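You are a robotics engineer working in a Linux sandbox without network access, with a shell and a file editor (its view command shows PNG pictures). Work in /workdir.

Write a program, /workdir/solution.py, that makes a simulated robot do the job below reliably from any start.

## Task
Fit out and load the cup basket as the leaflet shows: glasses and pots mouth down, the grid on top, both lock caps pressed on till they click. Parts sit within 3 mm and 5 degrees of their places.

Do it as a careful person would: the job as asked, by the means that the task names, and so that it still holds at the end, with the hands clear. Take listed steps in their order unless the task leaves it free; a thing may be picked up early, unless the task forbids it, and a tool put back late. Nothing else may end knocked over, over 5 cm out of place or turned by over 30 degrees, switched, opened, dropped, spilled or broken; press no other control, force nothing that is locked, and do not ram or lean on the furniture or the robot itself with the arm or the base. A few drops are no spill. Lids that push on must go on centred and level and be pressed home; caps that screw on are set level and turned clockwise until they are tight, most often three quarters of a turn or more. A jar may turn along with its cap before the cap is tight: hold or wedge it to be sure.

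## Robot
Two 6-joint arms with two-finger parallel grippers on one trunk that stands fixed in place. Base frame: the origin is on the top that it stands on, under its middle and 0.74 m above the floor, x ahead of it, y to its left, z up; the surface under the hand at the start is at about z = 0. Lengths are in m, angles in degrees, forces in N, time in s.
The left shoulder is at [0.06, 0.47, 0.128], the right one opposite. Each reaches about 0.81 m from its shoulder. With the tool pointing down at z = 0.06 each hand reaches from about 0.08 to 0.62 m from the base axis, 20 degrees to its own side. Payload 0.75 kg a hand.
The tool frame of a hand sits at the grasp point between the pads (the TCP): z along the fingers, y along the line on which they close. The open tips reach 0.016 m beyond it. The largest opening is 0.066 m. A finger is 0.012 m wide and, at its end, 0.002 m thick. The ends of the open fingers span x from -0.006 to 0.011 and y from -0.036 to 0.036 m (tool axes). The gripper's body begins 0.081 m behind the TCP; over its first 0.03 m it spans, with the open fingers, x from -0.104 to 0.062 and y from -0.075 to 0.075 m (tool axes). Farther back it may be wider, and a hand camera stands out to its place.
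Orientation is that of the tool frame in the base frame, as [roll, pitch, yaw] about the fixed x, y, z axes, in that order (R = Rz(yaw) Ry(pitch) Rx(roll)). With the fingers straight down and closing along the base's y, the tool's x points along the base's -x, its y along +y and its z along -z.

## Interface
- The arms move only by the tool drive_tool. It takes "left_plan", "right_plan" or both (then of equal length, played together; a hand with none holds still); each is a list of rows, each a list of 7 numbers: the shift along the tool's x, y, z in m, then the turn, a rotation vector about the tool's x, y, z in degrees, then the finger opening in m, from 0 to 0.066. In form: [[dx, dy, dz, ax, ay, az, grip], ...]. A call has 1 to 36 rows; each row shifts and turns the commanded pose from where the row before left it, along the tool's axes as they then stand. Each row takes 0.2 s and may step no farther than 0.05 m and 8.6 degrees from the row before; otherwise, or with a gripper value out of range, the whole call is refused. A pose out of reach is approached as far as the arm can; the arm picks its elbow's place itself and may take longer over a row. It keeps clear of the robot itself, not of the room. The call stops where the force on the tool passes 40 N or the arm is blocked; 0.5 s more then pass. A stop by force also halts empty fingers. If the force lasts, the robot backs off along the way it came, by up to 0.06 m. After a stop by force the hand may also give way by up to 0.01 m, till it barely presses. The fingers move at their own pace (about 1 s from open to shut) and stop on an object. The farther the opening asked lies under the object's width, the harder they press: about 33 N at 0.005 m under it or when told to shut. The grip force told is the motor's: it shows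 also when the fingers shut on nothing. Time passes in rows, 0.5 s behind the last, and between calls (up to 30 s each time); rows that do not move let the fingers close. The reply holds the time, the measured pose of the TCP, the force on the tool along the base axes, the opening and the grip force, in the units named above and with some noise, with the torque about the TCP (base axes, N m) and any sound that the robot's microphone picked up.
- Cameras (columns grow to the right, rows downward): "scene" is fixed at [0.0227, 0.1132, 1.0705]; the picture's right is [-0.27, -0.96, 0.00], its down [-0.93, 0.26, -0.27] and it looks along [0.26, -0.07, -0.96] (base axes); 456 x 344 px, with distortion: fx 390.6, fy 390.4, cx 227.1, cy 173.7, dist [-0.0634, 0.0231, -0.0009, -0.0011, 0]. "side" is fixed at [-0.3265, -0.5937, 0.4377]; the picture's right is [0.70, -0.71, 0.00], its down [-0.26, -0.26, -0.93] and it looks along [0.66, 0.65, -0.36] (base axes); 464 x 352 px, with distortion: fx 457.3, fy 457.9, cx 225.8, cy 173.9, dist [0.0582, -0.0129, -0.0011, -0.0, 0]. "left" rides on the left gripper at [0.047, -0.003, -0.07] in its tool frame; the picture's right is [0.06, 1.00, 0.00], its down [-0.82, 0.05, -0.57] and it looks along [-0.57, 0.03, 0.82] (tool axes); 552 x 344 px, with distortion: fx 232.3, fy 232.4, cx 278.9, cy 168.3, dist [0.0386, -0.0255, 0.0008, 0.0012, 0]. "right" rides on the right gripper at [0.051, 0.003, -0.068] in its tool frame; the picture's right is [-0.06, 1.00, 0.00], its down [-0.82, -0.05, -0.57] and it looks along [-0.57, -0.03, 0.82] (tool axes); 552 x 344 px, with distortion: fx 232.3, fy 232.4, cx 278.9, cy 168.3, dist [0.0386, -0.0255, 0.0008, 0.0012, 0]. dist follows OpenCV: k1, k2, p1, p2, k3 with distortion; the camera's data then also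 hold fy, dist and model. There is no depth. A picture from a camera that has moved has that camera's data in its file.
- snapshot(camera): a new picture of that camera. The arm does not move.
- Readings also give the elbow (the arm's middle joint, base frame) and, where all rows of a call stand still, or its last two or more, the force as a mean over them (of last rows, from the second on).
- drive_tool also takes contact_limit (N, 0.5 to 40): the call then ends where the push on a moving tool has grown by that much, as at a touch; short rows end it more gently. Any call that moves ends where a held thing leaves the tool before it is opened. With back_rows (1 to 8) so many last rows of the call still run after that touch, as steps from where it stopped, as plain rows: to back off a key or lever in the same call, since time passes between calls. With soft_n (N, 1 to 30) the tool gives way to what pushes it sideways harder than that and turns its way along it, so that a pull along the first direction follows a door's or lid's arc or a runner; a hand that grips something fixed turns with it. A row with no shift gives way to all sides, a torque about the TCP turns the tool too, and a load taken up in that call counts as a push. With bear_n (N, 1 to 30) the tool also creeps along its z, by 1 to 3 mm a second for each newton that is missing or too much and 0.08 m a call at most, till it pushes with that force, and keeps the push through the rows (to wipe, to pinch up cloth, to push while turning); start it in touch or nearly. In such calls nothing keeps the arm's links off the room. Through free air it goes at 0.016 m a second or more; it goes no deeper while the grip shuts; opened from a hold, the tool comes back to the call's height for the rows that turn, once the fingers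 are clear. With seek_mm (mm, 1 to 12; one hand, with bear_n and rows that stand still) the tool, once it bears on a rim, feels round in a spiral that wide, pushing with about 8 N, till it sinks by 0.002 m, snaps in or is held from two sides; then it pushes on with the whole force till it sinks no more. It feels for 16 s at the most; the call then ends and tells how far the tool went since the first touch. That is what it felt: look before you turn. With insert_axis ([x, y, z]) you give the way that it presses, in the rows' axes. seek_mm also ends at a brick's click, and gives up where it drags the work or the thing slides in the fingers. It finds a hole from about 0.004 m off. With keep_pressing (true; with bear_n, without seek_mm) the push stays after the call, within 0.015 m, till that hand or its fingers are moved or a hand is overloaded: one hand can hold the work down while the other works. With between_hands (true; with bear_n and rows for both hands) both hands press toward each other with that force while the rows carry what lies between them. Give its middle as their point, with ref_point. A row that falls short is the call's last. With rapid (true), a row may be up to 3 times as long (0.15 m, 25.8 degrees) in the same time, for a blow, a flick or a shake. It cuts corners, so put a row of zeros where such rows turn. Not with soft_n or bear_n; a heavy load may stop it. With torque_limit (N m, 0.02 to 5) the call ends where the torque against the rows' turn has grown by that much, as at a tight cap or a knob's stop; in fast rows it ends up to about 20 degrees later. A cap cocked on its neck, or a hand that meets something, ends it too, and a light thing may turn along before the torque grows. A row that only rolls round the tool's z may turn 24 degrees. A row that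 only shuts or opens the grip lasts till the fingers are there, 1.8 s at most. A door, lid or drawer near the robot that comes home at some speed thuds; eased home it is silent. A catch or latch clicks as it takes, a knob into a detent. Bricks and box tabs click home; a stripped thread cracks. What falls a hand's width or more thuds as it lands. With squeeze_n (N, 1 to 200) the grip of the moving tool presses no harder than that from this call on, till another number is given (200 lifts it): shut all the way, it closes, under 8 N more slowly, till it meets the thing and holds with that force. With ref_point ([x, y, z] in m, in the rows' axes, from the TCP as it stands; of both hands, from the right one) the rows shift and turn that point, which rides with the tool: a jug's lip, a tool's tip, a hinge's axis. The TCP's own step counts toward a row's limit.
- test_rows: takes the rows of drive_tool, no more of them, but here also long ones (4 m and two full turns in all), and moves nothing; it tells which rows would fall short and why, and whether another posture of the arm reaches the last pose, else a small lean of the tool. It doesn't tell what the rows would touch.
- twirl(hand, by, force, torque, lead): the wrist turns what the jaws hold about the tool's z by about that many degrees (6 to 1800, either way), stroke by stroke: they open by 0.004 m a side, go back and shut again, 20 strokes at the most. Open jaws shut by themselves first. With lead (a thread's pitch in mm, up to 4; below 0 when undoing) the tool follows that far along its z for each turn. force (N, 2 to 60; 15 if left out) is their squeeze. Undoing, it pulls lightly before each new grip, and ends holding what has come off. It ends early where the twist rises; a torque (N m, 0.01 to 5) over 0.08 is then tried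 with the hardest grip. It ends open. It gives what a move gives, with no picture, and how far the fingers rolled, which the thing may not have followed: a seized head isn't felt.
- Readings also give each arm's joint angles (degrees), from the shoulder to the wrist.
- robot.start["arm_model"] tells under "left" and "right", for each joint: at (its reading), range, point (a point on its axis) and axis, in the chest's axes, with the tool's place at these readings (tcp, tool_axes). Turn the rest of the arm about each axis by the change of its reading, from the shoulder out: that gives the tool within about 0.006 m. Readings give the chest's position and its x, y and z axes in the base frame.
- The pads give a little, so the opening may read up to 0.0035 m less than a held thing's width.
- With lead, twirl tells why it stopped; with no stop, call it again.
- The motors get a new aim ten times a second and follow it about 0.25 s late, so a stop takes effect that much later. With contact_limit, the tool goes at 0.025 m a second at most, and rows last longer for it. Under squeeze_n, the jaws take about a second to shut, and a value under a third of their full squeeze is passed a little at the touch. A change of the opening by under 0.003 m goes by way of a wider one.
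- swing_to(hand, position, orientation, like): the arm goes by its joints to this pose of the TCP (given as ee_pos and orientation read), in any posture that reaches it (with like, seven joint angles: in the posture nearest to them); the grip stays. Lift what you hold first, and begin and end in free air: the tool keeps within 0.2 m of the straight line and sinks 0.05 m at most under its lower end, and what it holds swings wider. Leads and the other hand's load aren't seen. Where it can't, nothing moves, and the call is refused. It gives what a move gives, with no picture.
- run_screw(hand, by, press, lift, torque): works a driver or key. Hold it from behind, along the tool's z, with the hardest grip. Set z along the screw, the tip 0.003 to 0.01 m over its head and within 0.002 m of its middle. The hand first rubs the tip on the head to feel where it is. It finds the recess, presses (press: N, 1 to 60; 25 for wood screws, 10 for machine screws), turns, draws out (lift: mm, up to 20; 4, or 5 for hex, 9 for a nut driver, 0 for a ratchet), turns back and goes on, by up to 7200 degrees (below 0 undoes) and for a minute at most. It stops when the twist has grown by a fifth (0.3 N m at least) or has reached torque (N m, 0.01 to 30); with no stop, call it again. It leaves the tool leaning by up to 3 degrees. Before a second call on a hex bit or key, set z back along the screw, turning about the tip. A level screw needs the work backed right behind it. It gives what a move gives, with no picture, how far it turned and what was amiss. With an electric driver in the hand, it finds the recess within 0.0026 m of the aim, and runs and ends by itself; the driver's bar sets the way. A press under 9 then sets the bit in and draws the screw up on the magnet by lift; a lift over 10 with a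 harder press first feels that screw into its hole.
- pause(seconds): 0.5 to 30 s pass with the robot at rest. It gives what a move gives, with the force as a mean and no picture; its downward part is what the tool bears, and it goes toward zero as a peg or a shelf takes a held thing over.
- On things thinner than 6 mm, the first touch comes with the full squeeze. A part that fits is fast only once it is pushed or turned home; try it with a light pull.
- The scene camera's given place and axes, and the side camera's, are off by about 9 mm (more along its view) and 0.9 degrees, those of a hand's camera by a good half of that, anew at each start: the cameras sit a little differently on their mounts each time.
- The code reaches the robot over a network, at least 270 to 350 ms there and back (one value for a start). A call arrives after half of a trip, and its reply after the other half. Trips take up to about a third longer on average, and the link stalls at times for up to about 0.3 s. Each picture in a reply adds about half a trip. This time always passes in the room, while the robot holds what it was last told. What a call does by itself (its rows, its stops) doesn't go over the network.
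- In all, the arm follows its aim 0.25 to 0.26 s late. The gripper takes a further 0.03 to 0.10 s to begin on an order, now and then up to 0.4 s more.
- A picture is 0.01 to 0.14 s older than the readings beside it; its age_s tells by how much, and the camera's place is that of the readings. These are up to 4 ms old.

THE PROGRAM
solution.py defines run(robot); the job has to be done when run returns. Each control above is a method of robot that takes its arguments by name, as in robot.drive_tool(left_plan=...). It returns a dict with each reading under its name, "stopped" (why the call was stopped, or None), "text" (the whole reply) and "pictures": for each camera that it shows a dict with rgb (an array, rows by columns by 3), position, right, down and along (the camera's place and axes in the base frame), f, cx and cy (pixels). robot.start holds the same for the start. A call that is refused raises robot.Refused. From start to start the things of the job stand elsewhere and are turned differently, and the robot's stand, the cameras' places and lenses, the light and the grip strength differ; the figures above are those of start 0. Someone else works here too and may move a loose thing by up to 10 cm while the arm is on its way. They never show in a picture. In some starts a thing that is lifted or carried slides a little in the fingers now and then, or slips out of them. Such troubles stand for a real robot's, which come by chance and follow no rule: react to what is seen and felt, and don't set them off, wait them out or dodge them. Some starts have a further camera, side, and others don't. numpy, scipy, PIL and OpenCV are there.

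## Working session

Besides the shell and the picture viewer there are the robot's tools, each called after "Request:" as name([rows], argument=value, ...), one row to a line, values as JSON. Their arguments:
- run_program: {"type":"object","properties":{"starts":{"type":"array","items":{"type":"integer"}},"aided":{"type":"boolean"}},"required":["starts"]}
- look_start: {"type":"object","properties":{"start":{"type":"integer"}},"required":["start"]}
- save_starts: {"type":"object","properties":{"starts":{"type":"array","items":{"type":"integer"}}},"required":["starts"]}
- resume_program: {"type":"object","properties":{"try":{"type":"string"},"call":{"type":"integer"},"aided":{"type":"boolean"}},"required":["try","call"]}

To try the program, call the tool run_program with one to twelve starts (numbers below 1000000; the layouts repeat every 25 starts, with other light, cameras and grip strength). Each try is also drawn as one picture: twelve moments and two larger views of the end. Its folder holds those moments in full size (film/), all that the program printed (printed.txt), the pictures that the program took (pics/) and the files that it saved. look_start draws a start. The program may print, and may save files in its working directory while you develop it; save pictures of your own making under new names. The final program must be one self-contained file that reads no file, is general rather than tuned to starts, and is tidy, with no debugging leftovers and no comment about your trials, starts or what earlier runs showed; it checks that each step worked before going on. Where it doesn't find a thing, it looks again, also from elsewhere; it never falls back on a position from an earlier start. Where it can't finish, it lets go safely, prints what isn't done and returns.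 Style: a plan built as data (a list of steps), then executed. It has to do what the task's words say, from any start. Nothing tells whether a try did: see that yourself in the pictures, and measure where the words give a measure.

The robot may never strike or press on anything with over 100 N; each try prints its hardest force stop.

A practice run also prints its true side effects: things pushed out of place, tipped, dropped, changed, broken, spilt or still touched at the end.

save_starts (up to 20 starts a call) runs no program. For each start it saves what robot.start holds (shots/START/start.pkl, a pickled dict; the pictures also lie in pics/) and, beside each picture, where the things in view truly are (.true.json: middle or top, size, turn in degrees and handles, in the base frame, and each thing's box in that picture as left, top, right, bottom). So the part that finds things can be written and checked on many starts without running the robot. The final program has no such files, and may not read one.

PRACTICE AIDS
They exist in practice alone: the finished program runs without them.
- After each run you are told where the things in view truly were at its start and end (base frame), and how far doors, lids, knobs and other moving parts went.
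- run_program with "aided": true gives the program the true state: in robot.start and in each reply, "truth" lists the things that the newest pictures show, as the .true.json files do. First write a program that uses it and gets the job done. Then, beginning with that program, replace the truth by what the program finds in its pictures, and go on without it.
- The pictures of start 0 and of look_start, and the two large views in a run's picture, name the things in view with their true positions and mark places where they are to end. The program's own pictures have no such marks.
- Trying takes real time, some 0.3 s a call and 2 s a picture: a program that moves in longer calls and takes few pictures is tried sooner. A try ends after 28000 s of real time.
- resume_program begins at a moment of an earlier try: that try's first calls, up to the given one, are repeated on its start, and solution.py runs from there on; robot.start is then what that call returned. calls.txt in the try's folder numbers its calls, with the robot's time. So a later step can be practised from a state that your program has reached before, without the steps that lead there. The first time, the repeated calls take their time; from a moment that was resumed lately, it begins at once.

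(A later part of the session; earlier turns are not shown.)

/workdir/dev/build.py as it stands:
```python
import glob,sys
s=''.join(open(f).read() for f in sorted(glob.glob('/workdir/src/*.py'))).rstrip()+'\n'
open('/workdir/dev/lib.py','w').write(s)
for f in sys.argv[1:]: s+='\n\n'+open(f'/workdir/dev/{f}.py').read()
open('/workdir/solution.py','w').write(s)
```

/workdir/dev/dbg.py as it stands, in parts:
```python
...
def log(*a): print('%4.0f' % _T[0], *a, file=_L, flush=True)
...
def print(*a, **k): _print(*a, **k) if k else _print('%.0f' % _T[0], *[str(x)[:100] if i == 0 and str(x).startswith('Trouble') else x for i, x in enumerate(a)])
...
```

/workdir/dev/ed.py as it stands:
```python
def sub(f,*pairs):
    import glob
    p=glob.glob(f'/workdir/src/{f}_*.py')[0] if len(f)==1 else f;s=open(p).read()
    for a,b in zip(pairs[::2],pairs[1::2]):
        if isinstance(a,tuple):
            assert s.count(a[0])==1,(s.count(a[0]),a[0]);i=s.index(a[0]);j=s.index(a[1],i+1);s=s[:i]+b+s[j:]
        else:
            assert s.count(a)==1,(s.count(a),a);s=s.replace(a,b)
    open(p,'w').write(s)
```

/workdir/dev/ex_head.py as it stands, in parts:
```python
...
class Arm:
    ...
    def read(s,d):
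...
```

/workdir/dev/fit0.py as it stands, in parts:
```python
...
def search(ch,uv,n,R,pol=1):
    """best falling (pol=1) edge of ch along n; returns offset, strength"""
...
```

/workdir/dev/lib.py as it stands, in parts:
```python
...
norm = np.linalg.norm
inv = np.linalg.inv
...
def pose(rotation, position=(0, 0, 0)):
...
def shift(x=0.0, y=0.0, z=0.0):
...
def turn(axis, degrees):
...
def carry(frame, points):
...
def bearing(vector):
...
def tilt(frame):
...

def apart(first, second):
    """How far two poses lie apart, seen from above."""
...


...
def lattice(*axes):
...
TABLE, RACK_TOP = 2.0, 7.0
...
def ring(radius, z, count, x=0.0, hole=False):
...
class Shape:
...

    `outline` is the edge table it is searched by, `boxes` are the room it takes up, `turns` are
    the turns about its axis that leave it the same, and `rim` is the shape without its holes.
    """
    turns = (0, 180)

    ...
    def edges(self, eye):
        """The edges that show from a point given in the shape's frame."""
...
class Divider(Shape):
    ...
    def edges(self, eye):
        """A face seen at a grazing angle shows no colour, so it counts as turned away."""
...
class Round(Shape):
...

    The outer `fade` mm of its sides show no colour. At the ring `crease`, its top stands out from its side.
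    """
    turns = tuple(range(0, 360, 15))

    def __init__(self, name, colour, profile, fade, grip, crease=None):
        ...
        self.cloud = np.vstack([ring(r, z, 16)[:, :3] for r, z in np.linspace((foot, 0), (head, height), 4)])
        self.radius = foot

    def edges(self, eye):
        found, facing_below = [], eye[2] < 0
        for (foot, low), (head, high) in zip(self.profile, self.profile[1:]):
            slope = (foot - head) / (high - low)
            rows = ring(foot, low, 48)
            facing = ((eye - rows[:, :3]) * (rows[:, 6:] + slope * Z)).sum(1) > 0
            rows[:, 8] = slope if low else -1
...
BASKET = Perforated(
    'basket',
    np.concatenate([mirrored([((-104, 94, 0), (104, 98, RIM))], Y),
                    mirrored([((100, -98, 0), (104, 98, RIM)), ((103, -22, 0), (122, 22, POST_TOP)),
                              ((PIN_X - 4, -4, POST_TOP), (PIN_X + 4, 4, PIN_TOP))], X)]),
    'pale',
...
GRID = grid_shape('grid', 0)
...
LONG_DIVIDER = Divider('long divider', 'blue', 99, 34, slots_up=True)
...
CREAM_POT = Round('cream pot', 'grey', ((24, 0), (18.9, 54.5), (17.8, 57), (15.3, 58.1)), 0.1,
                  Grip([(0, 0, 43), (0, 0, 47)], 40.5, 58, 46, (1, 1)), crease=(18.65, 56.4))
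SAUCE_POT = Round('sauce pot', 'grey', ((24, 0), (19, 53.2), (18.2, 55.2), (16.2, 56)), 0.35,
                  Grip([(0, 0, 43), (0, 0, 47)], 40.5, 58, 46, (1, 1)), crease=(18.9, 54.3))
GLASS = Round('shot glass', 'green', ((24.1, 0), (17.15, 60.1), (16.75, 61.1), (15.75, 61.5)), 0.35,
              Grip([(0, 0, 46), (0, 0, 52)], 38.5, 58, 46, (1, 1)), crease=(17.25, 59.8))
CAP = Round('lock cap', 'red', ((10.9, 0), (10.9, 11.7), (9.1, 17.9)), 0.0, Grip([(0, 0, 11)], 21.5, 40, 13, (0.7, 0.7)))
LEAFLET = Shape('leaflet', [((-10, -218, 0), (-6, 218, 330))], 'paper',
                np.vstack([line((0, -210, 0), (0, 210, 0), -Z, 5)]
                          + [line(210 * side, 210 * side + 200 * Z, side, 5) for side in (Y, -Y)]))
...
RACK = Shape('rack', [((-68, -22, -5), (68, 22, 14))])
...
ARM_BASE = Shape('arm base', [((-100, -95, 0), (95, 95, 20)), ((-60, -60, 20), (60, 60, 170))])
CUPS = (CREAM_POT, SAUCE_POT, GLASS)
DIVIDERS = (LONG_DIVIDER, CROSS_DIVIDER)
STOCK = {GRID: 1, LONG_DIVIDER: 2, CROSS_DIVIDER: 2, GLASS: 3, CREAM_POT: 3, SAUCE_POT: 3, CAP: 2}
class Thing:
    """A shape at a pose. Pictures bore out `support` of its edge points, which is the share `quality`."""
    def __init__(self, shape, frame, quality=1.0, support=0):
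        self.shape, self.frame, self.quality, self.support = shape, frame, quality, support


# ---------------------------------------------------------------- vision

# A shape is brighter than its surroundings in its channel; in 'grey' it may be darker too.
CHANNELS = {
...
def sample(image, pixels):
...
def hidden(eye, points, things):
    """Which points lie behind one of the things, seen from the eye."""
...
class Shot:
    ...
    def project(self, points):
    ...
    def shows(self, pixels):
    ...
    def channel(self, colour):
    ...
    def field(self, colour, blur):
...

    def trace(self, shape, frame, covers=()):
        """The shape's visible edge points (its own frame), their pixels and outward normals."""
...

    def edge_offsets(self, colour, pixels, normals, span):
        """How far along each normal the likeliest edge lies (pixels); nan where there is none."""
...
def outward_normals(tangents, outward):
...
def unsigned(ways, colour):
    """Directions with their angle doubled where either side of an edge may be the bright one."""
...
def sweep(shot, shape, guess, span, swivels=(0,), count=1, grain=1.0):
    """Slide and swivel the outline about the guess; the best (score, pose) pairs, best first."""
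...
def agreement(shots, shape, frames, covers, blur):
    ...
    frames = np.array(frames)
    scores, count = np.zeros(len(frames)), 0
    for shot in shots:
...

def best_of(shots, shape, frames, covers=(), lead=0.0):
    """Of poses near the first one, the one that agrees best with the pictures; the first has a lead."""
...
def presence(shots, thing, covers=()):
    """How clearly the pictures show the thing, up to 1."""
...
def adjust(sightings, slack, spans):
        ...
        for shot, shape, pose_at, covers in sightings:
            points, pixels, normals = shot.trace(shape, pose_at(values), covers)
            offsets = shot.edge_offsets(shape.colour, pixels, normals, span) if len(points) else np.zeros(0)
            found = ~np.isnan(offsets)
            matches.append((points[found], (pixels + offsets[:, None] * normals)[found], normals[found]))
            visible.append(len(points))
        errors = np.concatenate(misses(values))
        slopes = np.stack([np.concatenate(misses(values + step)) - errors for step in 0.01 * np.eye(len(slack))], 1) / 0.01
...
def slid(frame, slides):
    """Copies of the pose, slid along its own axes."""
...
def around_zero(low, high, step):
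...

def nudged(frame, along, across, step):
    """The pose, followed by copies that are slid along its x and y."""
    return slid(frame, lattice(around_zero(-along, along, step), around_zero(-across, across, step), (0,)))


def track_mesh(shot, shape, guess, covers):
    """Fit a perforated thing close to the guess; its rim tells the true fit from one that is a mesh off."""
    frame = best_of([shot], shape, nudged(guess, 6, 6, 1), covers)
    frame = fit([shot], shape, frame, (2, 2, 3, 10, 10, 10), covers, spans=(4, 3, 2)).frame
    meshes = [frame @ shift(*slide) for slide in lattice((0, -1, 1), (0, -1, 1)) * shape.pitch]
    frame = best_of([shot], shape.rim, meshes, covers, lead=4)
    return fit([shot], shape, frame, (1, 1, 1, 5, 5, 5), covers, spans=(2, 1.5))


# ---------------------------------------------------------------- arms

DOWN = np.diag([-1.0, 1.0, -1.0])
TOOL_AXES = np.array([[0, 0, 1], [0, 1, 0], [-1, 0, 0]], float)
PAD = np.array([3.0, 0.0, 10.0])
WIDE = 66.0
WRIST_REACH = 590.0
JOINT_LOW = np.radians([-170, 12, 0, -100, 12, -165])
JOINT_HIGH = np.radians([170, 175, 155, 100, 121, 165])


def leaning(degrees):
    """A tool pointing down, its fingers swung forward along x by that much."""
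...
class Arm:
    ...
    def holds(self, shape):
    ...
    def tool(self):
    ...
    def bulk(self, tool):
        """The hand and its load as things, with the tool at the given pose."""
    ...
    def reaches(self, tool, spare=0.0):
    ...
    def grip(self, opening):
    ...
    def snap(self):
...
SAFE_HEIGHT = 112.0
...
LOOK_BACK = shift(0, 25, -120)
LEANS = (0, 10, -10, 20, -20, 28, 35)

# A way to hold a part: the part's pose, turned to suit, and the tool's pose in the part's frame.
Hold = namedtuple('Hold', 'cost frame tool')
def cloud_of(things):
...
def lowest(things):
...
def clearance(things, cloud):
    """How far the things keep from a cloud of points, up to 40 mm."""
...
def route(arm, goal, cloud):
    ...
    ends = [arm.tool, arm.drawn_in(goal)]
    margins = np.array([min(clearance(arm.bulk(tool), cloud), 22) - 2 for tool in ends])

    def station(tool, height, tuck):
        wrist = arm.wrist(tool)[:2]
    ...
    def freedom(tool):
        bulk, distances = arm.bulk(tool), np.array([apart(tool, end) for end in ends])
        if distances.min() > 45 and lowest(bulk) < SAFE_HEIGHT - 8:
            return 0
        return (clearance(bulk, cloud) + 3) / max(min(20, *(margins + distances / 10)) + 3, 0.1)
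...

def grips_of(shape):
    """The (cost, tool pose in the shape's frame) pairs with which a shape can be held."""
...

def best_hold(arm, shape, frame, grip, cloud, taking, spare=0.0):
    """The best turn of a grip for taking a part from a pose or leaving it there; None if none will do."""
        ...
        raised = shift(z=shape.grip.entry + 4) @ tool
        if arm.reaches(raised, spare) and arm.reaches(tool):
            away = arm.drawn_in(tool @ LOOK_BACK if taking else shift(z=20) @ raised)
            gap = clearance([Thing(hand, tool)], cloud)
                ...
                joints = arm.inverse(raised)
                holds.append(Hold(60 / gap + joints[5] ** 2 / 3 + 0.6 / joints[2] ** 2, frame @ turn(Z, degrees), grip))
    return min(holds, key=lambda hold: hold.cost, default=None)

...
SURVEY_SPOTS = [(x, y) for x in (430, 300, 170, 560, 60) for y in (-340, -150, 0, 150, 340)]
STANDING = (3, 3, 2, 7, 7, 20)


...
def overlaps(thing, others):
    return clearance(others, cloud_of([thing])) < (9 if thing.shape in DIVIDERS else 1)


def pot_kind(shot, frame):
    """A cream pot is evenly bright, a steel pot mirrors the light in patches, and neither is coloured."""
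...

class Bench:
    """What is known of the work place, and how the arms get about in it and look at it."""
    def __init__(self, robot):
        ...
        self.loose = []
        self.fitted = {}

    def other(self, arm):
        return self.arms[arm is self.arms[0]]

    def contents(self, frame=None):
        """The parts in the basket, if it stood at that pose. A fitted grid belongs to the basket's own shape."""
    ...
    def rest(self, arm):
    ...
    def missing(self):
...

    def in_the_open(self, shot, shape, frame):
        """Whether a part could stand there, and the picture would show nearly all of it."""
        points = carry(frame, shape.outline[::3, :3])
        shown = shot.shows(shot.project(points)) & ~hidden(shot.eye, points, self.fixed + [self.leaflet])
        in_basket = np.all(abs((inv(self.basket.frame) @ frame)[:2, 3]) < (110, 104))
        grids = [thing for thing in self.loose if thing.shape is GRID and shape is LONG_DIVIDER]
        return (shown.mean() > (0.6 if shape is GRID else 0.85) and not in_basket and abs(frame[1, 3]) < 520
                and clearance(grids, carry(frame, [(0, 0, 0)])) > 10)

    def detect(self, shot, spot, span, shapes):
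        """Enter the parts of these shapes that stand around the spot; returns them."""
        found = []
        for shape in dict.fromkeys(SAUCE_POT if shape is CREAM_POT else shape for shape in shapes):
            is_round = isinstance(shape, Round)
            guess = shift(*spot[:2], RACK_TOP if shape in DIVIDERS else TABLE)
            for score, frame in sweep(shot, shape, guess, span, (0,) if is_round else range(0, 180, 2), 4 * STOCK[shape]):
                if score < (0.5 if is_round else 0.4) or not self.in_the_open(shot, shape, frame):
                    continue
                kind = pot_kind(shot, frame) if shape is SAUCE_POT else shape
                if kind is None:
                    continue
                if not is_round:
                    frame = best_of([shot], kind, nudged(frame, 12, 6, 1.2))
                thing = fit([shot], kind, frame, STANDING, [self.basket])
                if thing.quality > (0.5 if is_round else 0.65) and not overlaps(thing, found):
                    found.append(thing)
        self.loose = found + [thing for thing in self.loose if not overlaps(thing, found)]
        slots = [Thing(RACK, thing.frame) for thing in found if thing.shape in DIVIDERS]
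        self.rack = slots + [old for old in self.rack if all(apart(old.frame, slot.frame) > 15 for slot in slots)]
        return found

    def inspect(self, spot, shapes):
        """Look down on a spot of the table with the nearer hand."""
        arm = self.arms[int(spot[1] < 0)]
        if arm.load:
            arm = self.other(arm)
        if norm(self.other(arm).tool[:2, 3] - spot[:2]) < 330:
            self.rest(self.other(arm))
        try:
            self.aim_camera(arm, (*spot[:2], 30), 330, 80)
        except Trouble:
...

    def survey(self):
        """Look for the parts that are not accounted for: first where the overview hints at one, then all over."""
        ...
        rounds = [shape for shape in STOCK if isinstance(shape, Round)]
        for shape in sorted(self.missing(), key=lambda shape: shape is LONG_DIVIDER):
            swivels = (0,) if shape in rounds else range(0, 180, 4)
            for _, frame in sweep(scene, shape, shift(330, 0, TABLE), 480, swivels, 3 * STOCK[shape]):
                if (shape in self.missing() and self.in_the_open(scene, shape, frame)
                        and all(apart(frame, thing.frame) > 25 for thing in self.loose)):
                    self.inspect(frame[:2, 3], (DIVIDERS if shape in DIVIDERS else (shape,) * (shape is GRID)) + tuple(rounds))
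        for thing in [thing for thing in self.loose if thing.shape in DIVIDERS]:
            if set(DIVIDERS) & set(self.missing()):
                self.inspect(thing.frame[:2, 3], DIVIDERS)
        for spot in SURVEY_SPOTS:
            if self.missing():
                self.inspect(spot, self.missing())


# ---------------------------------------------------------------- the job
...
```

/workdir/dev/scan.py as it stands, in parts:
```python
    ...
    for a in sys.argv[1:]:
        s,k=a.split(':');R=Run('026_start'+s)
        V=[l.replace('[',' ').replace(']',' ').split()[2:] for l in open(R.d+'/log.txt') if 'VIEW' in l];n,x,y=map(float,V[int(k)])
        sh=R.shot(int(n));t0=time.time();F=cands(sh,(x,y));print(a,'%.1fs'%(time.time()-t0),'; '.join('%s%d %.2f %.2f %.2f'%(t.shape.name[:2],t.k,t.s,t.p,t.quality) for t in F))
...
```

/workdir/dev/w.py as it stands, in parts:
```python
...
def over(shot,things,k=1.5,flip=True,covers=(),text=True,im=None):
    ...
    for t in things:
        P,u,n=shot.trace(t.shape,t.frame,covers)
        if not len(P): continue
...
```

View /workdir/v/a.png

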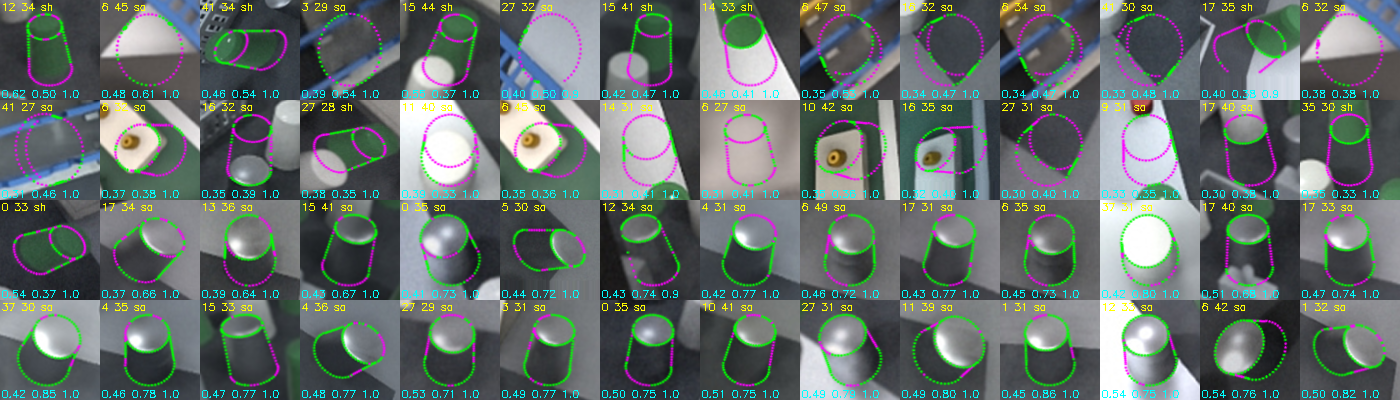

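```bash
cd /workdir && cat > dev/e1.py <<'E'
from ed import sub
sub('a', '''def apart(first, second):''', '''def upright(frame):
    return tilt(frame) < 30


def apart(first, second):''')
sub('b', '''    `outline` is the edge table it is searched by, `boxes` are the room it takes up, `turns` are
    the turns about its axis that leave it the same, and `rim` is the shape without its holes.
''', '''    `outline` is its edge table as seen from above, `boxes` are the room it takes up, `turns` are
    the turns about its axis that leave it the same, and `rim` is the shape without its holes.
''',
'''    The outer `fade` mm of its sides show no colour. At the ring `crease`, its top stands out from its side.
''', '''    The outer `fade` mm of its sides show no colour. At the ring `crease`, its top stands out from its side.
    `fallen` are the poses in which it may rest after a fall.
''',
'''        self.radius = foot

''', '''        self.radius = foot
        taper = np.arctan2(foot - head, profile[1][1])
        lying = shift(-height / 2, 0, foot * np.cos(taper)) @ turn(Y, 90 + np.degrees(taper))
        self.fallen = [turn(Z, degrees) @ lying for degrees in self.turns]
        if height < 2 * foot:
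            self.fallen.append(shift(z=height) @ turn(Y, 180))

''',
'''CUPS = (CREAM_POT, SAUCE_POT, GLASS)
''', '''POTS = (CREAM_POT, SAUCE_POT)
CUPS = (*POTS, GLASS)
''')
sub('c', ('    def trace(self, shape', '    def edge_offsets'), '''    def edges(self, shape, frame):
        return shape.edges(carry(inv(frame), self.eye))

    def visible_edges(self, shape, frame, covers=()):
        rows = self.edges(shape, frame)
        rows = rows[self.shows(self.project(carry(frame, rows[:, :3])))]
        covers = [*covers, *self.covers] + ([Thing(shape, frame)] if isinstance(shape, Perforated) else [])
        return rows[~hidden(self.eye, carry(frame, rows[:, :3]), covers)]

    def trace(self, rows, frame):
        """The pixels and outward normals of an edge table at a pose."""
        pixels, ahead, outside = (self.project(carry(frame, rows[:, :3] + 0.1 * step))
                                  for step in (0, rows[:, 3:6], rows[:, 6:]))
        return pixels, outward_normals(ahead - pixels, outside - pixels)

    def agreement(self, colour, rows, frames, blur):
        """How well an edge table agrees with the picture at poses near the first one, summed over its rows."""
        if not len(rows):
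            return np.zeros(len(frames))
        ways = unsigned(self.trace(rows, frames[0])[1] @ (1, 1j), colour)
        pixels = self.project(rows[:, :3] @ frames[:, :3, :3].transpose(0, 2, 1) + frames[:, None, :3, 3])
        values = sample(self.field(colour, blur), pixels)
        return values[..., 0] @ ways.real + values[..., 1] @ ways.imag

''',
('    scores, count = np.zeros(len(frames)), 0', 'def best_of'), '''    tables = [shot.visible_edges(shape, frames[0], covers) for shot in shots]
    tables = [rows[::1 + len(rows) // 300 * 2] for rows in tables]
    return sum(shot.agreement(shape.colour, rows, frames, blur) for shot, rows in zip(shots, tables)), sum(map(len, tables))


''',
'''            points, pixels, normals = shot.trace(shape, pose_at(values), covers)
            offsets = shot.edge_offsets(shape.colour, pixels, normals, span) if len(points) else np.zeros(0)
            found = ~np.isnan(offsets)
            matches.append((points[found], (pixels + offsets[:, None] * normals)[found], normals[found]))
            visible.append(len(points))
''', '''            rows = shot.visible_edges(shape, pose_at(values), covers)
            pixels, normals = shot.trace(rows, pose_at(values))
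            offsets = shot.edge_offsets(shape.colour, pixels, normals, span) if len(rows) else np.zeros(0)
            found = ~np.isnan(offsets)
            matches.append((rows[found, :3], (pixels + offsets[:, None] * normals)[found], normals[found]))
            visible.append(len(rows))
''',
('def nudged(', 'def track_mesh'), '''def nudged(frame, along, across, step):
    """The pose, followed by copies that are slid on the level, along its y and square to it."""
    base = shift(*frame[:3, 3]) @ turn(Z, bearing(frame[:, 1]) - 90)
    slides = lattice(around_zero(-along, along, step), around_zero(-across, across, step), (0,))
    return slid(base, slides) @ inv(base) @ frame


def scan(shots, shape, stances, spot, span):
    """The poses on the table around a spot at which the pictures hint at a round shape, best first."""
    step = 1.7 * norm(shots[0].eye - (*spot, 0)) / shots[0].picture['f']
    slides, ticks = nudged(shift(z=TABLE), 9 * step, 9 * step, step), around_zero(-span, span, 19 * step)
    peaks = []
    for tile, stance in itertools.product(lattice(ticks, ticks) + spot, stances):
        frames = shift(*tile) @ slides @ stance
        tables = [shot.edges(shape, frames[0])[::2] for shot in shots]
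        scores = sum(shot.agreement(shape.colour, rows, frames, 1.5) / len(rows) for shot, rows in zip(shots, tables))
        if scores.max() > 0.3 * len(shots):
            peaks.append((scores.max(), frames[scores.argmax()]))
    hints = []
    for _, frame in sorted(peaks, key=lambda peak: -peak[0]):
        if all(apart(frame, hint) > 8 or frame[:, 2] @ hint[:, 2] < 0.9 for hint in hints):
            hints.append(frame)
            yield frame


''')
sub('e', '''LEANS = (0, 10, -10, 20, -20, 28, 35)
''', '''LEANS = (0, 10, -10, 20, -20, 28, 35)
RIGHTING_LEANS = (45, -45, 55, -55, 65, 92, -92, 110, -110, 135, -135)
''',
'''    margins = np.array([min(clearance(arm.bulk(tool), cloud), 22) - 2 for tool in ends])
''', '''    margins = np.array([min(clearance(arm.bulk(tool), cloud), 22) - 2 for tool in ends])
    floor = min(SAFE_HEIGHT, *(lowest(arm.bulk(tool)) for tool in ends))
''',
'''        if distances.min() > 45 and lowest(bulk) < SAFE_HEIGHT - 8:
''', '''        if lowest(bulk) < (SAFE_HEIGHT if distances.min() > 45 else floor) - 8:
''',
('def grips_of', 'def best_hold'), '''def grips_of(thing):
    """The (cost, tool pose in the thing's frame) pairs with which a thing may be taken."""
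    return [(3 * rank, shift(*point) @ pose(leaning(lean)) @ shift(*-PAD))
            for rank, point in enumerate(thing.shape.grip.points) for lean in (LEANS if upright(thing.frame) else RIGHTING_LEANS)]


''',
'''        if arm.reaches(raised, spare) and arm.reaches(tool):
''', '''        if abs(tool[2, 1]) < 0.3 and arm.reaches(raised, spare) and arm.reaches(tool) and lowest([Thing(hand, tool)]) > 0:
''',
'''                holds.append(Hold(60 / gap + joints[5] ** 2 / 3 + 0.6 / joints[2] ** 2, frame @ turn(Z, degrees), grip))
''', '''                slant = ((180 - tilt(tool)) / 20) ** 2 + 100 * tool[2, 1] ** 2
                holds.append(Hold(60 / gap + slant + joints[5] ** 2 / 3 + 0.6 / joints[2] ** 2, frame @ turn(Z, degrees), grip))
''')
sub('f', '''STANDING = (3, 3, 2, 7, 7, 20)
''', '''POT_TOP = np.vstack([ring(radius, 56.5, 24)[:, :3] for radius in (3, 6, 9, 12, 14.5)])
POT_SIDE = np.vstack([ring(23.5 - 0.09 * z, z, 24)[np.r_[-4:5], :3] for z in (10, 20, 30, 40, 48)])


def resting_slack(frame):
    """How far the pose of a part that rests on the table may be off."""
    return np.array((3, 3, 2, 7, 7, 20) if abs(frame[2, 2]) > 0.5 else (2, 3, 3, 80, 7, 0.01))
''',
('def pot_kind', 'class Bench'), '''def whiteness(shot, frame):
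    """Over 0 for a cream pot, which is evenly bright and warm in tone; under 0 for a steel one; nan for neither."""
    side = carry(turn(Z, bearing(carry(inv(frame), shot.eye))), POT_SIDE)
    patches = [shot.project(carry(frame, points)) for points in (POT_TOP if upright(frame) else side, side)]
    if min(shot.shows(pixels).mean() for pixels in patches) < 0.5:
        return np.nan
    top, side = (sample(shot.rgb, pixels[shot.shows(pixels)]) + 1 for pixels in patches)
    colour = np.median(top, axis=0) / np.median(top, axis=0).mean()
    if np.ptp(colour) > 0.2:
        return np.nan
    white = np.percentile(shot.channel('grey')[shot.blocked == 0], 99)
    dim, bright, shade = np.log(np.r_[np.percentile(top.mean(1), (25, 75)), np.percentile(side.mean(1), 25)] / white)
    return 3.6 + 9.4 * dim + 4.8 * shade - 1.84 * np.log(bright - dim + 0.02) + 53.5 * (colour[0] - colour[2])


def identify(shots, shape, frame, covers):
    """The part that the pictures show at about that pose; None if they show none. Either pot stands for both."""
    if shape in POTS:
        scores = [whiteness(shot, frame) for shot in shots]
        if np.isnan(scores).all():
            return None
        shape = CREAM_POT if np.nansum(scores) > 0 else SAUCE_POT
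    if isinstance(shape, Round):
        thing = fit(shots, shape, frame, resting_slack(frame), covers)
        thing.quality *= presence(shots, thing, covers)
        return thing if thing.quality > 0.31 else None
    thing = fit(shots, shape, best_of(shots, shape, nudged(frame, 12, 6, 1.2)), resting_slack(frame), covers)
    return thing if thing.quality > 0.65 else None


''',
'''        self.fitted = {}

    def other''', '''        self.fitted = {}
        self.upset = False

    def other''',
('    def in_the_open', '    def survey'), '''    def in_the_open(self, shot, shape, frame):
        """Whether a part could be there, and the picture would show nearly all of it."""
        if np.all(abs((inv(self.basket.frame) @ frame)[:2, 3]) < (104, 98)) and not (
                self.upset and shape in CUPS and upright(frame) and all(apart(frame, part.frame) > 22 for part in self.contents())):
            return False
        points = carry(frame, shape.outline[::3, :3] if upright(frame) else shape.cloud)
        shown = shot.shows(shot.project(points)) & ~hidden(shot.eye, points, self.fixed + [self.leaflet])
        grids = [thing for thing in self.loose if thing.shape is GRID and shape is LONG_DIVIDER]
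        return (shown.mean() > (0.6 if shape is GRID else 0.85) and abs(frame[1, 3]) < 520
                and clearance(grids, carry(frame, [(0, 0, 0)])) > 10)

    def hints(self, shots, shape, spot, span):
        """The poses around a spot at which the pictures hint at a part, best first."""
        if isinstance(shape, Round):
            frames = scan(shots, shape, [shift()] + (shape.fallen if self.upset else []), spot, span)
        else:
            guess = shift(*spot, RACK_TOP if shape in DIVIDERS else TABLE)
            frames = [frame for score, frame in sweep(shots[0], shape, guess, span, range(0, 180, 2), 4 * STOCK[shape]) if score > 0.2]
        return (frame for frame in frames if any(self.in_the_open(shot, shape, frame) for shot in shots))

    def detect(self, shots, spot, shapes):
        """Enter the parts of these shapes that are around the spot."""
        options, found = [], []
        for shape in dict.fromkeys(SAUCE_POT if shape in POTS else shape for shape in shapes):
            views = shots if isinstance(shape, Round) else shots[:1]
            options += [identify(views, shape, frame, [self.basket] + self.contents())
                        for frame in itertools.islice(self.hints(views, shape, spot, 200), 60)]
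        for thing in sorted(filter(None, options), key=lambda thing: -thing.quality):
            if not overlaps(thing, found if upright(thing.frame) else found + self.loose):
                found.append(thing)
        self.loose = found + [thing for thing in self.loose if not overlaps(thing, found)]
        slots = [Thing(RACK, thing.frame) for thing in found if thing.shape in DIVIDERS]
        self.rack = slots + [old for old in self.rack if all(apart(old.frame, slot.frame) > 15 for slot in slots)]

    def inspect(self, spot, shapes):
        """Look down on a spot of the table with the nearer hand, and also from aside if parts may have fallen."""
        arm, shots = self.arms[int(spot[1] < 0)], []
        if arm.load:
            arm = self.other(arm)
        if norm(self.other(arm).tool[:2, 3] - spot) < 330:
            self.rest(self.other(arm))
        aside = bearing(spot - arm.shoulder[:2]) + 35 * arm.side
        for dip, heading in ((80, None), (56, aside))[:1 + self.upset]:
            with contextlib.suppress(Trouble):
                self.aim_camera(arm, (*spot, 30), 330, dip, heading)
                shots.append(arm.snap())
        if shots:
            self.detect(shots, spot, shapes)

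''',
('''        for shape in sorted(self.missing(), key''', '''        for thing in [thing for thing in self.loose if thing.shape in DIVIDERS]'''),
'''        for shape in sorted(self.missing(), key=lambda shape: shape is LONG_DIVIDER):
            tried = []
            for frame in self.hints([scene], shape, (330, 0), 480):
                if shape not in self.missing() or len(tried) == 3 * STOCK[shape]:
                    break
                hint = Thing(shape, frame)
                if all(norm((hint.middle - thing.middle)[:2]) > 25 for thing in self.loose + tried):
                    tried.append(hint)
                    self.inspect(hint.middle[:2], (DIVIDERS if shape in DIVIDERS else (shape,) * (shape is GRID)) + tuple(rounds))
''',
'''                self.inspect(spot, self.missing())
''', '''                self.inspect(spot, self.missing())
        self.upset = self.upset or bool(self.missing())
''',
'''    return clearance(others, cloud_of([thing])) < (9 if thing.shape in DIVIDERS else 1)
''', '''    return clearance(others, cloud_of([thing]) if thing.shape in (*DIVIDERS, GRID) else thing.middle[None]) < 9
''')
sub('b', '''        self.shape, self.frame, self.quality, self.support = shape, frame, quality, support
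''', '''        self.shape, self.frame, self.quality, self.support = shape, frame, quality, support

    @property
    def middle(self):
        return carry(self.frame, self.shape.height / 2 * Z)
''')
sub('dev/w.py', "P,u,n=shot.trace(t.shape,t.frame,covers)", "P=shot.visible_edges(t.shape,t.frame,covers);u,n=shot.trace(P,t.frame)")
E
./py dev/e1.py && python3 dev/build.py dbg && cat >> dev/w.py <<'E'
import re
def bench(R,cls=None):
    L=open(R.d+'/log.txt').read();c=re.search(r'CAL.*\)\] \[(.*?)\] leaflet \[(.*?)\] \[(.*?)\]',L);b,l,e=[np.array(x.split(),float) for x in c.groups()]
    class Rb: start=pickle.load(open('shots/0/start.pkl','rb'))
    J=(cls or Job)(Rb);J.basket=Thing(BASKET,shift(*b[:3])@turn(Z,b[3]));J.leaflet=Thing(LEAFLET,shift(*l[:3])@turn(Y,30));J.scene_error=shift(*e);J.home=b[:2]
    m=re.search(r'\n *(\d+) MAP (.*) missing',L);J.map=[Thing(SHAPES[n.strip()],shift(*v[:3])@turn(Z,v[3])) for n,v in ((n,np.array(v.split(),float)) for n,v in re.findall(r'([a-z ]+) \[(.*?)\]',m[2]))];J.tmap=int(m[1])
    return J
E
cat > dev/t.py <<'E'
from w import *
ims=[]
for a in sys.argv[1:]:
    s,k=a.split(':');R=Run('026_start'+s);J=bench(R);J.upset=True
    V=[l.replace('[',' ').replace(']',' ').split()[2:] for l in open(R.d+'/log.txt') if 'VIEW' in l];n,x,y=map(float,V[int(k)])
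    S=[R.shot(int(n)),R.shot(int(n)+1)];t0=time.time();J.detect(S,np.array([x,y]),(SAUCE_POT,GLASS,CAP))
    print(a,'%.1fs'%(time.time()-t0),'; '.join('%s %s t%.0f %.2f %s'%(t.shape.name[:2],t.middle.round(),tilt(t.frame),t.quality,np.round([whiteness(s,t.frame) for s in S]) if t.shape in POTS else '') for t in J.loose))
    ims+=[over(sh,J.loose,1.3) for sh in S]
mont(ims[:8],'v/a.png',2)
E
./py dev/t.py 35:12 31:6 31:12 27:6 37:0 37:10 35:4 27:4 27:10 31:2 37:4
```

```text
35:12 14.9s cr [ 449. -225.   23.] t95 0.70 [6. 5.]; sa [ 385. -221.   30.] t0 0.56 [nan -7.]; sh [ 505. -283.   23.] t97 0.53 
31:6 14.5s lo [ 369. -245.   14.] t0 0.87 ; cr [ 416. -179.   34.] t0 0.85 [8. 9.]; sh [ 525. -316.   24.] t97 0.63 ; sa [ 344. -171.   33.] t0 0.52 [-6. -4.]; sh [ 243. -173.   34.] t0 0.49 ; sa [ 585. -311.   25.] t95 0.34 [nan -6.]
31:12 14.6s lo [ 276. -321.   15.] t90 0.82 ; cr [ 293. -159.   22.] t95 0.66 [ 4. nan]; sh [ 244. -178.   33.] t0 0.53 ; cr [  81. -153.   21.] t96 0.49 [9. 5.]; sa [ 204. -265.   31.] t1 0.47 [-7. -8.]; sh [ 323. -361.   35.] t1 0.47 
27:6 14.3s cr [ 396. -307.   32.] t0 0.84 [ 8. 10.]; sh [ 232. -170.   23.] t97 0.63 ; lo [149.  68.  15.] t90 0.60 ; sa [ 384. -235.   31.] t0 0.50 [-6. -3.]; lo [139. -95.  11.] t90 0.49 
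37:0 15.1s cr [ 352. -305.   32.] t0 0.87 [5. 9.]; lo [ 195. -105.   10.] t90 0.71 ; sa [ 140. -195.   20.] t95 0.63 [-4. -3.]; sh [ 281. -234.   34.] t1 0.62 ; sh [ 357. -440.   32.] t0 0.60 
37:10 15.2s cr [ 331. -388.   24.] t95 0.84 [ 9. 12.]; sh [ 285. -234.   35.] t1 0.61 ; lo [ 154. -120.   12.] t90 0.61 ; sh [ 356. -438.   34.] t1 0.59 ; sh [ 442. -314.   35.] t1 0.59 ; sa [ 396. -205.   32.] t0 0.58 [-5. -4.]; sa [ 139. -193.   20.] t95 0.56 [nan -4.]; cr [ 499. -256.   23.] t96 0.54 [10.  9.]; sa [ 530. -376.   33.] t0 0.46 [nan -4.]
35:4 14.8s cr [ 266. -368.   31.] t0 0.84 [7. 7.]; cr [ 378. -288.   31.] t0 0.84 [6. 6.]; lo [ 220. -345.   11.] t180 0.80 ; sh [228. -72.  30.] t0 0.64 ; sa [ 244. -224.   29.] t0 0.59 [-8. -7.]; sh [ 382. -348.   30.] t0 0.46 ; sa [ 385. -220.   29.] t0 0.42 [-6. nan]
27:4 14.2s lo [138. -93.   9.] t0 0.78 ; lo [148.  80.  14.] t90 0.63 
27:10 14.5s lo [148.  77.  10.] t90 0.66 ; sh [ 231. -170.   23.] t97 0.63 ; lo [ 70. -27.   9.] t90 0.51 
31:2 15.0s lo [ 369. -247.   14.] t0 0.86 ; cr [ 416. -180.   33.] t0 0.86 [8. 7.]; cr [ 291. -159.   25.] t95 0.81 [6. 2.]; sh [ 321. -359.   37.] t1 0.64 ; sa [ 344. -172.   32.] t1 0.58 [-6. -6.]; sa [ 226. -289.   33.] t0 0.52 [-6. -6.]; sh [ 243. -177.   35.] t1 0.52 ; sh [ 433. -252.   35.] t1 0.48 
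37:4 14.4s lo [ 155. -127.   11.] t90 0.73 ; lo [157.   5.  11.] t90 0.65 ; sa [ 386. -223.   30.] t0 0.49 [-5. -5.]
```

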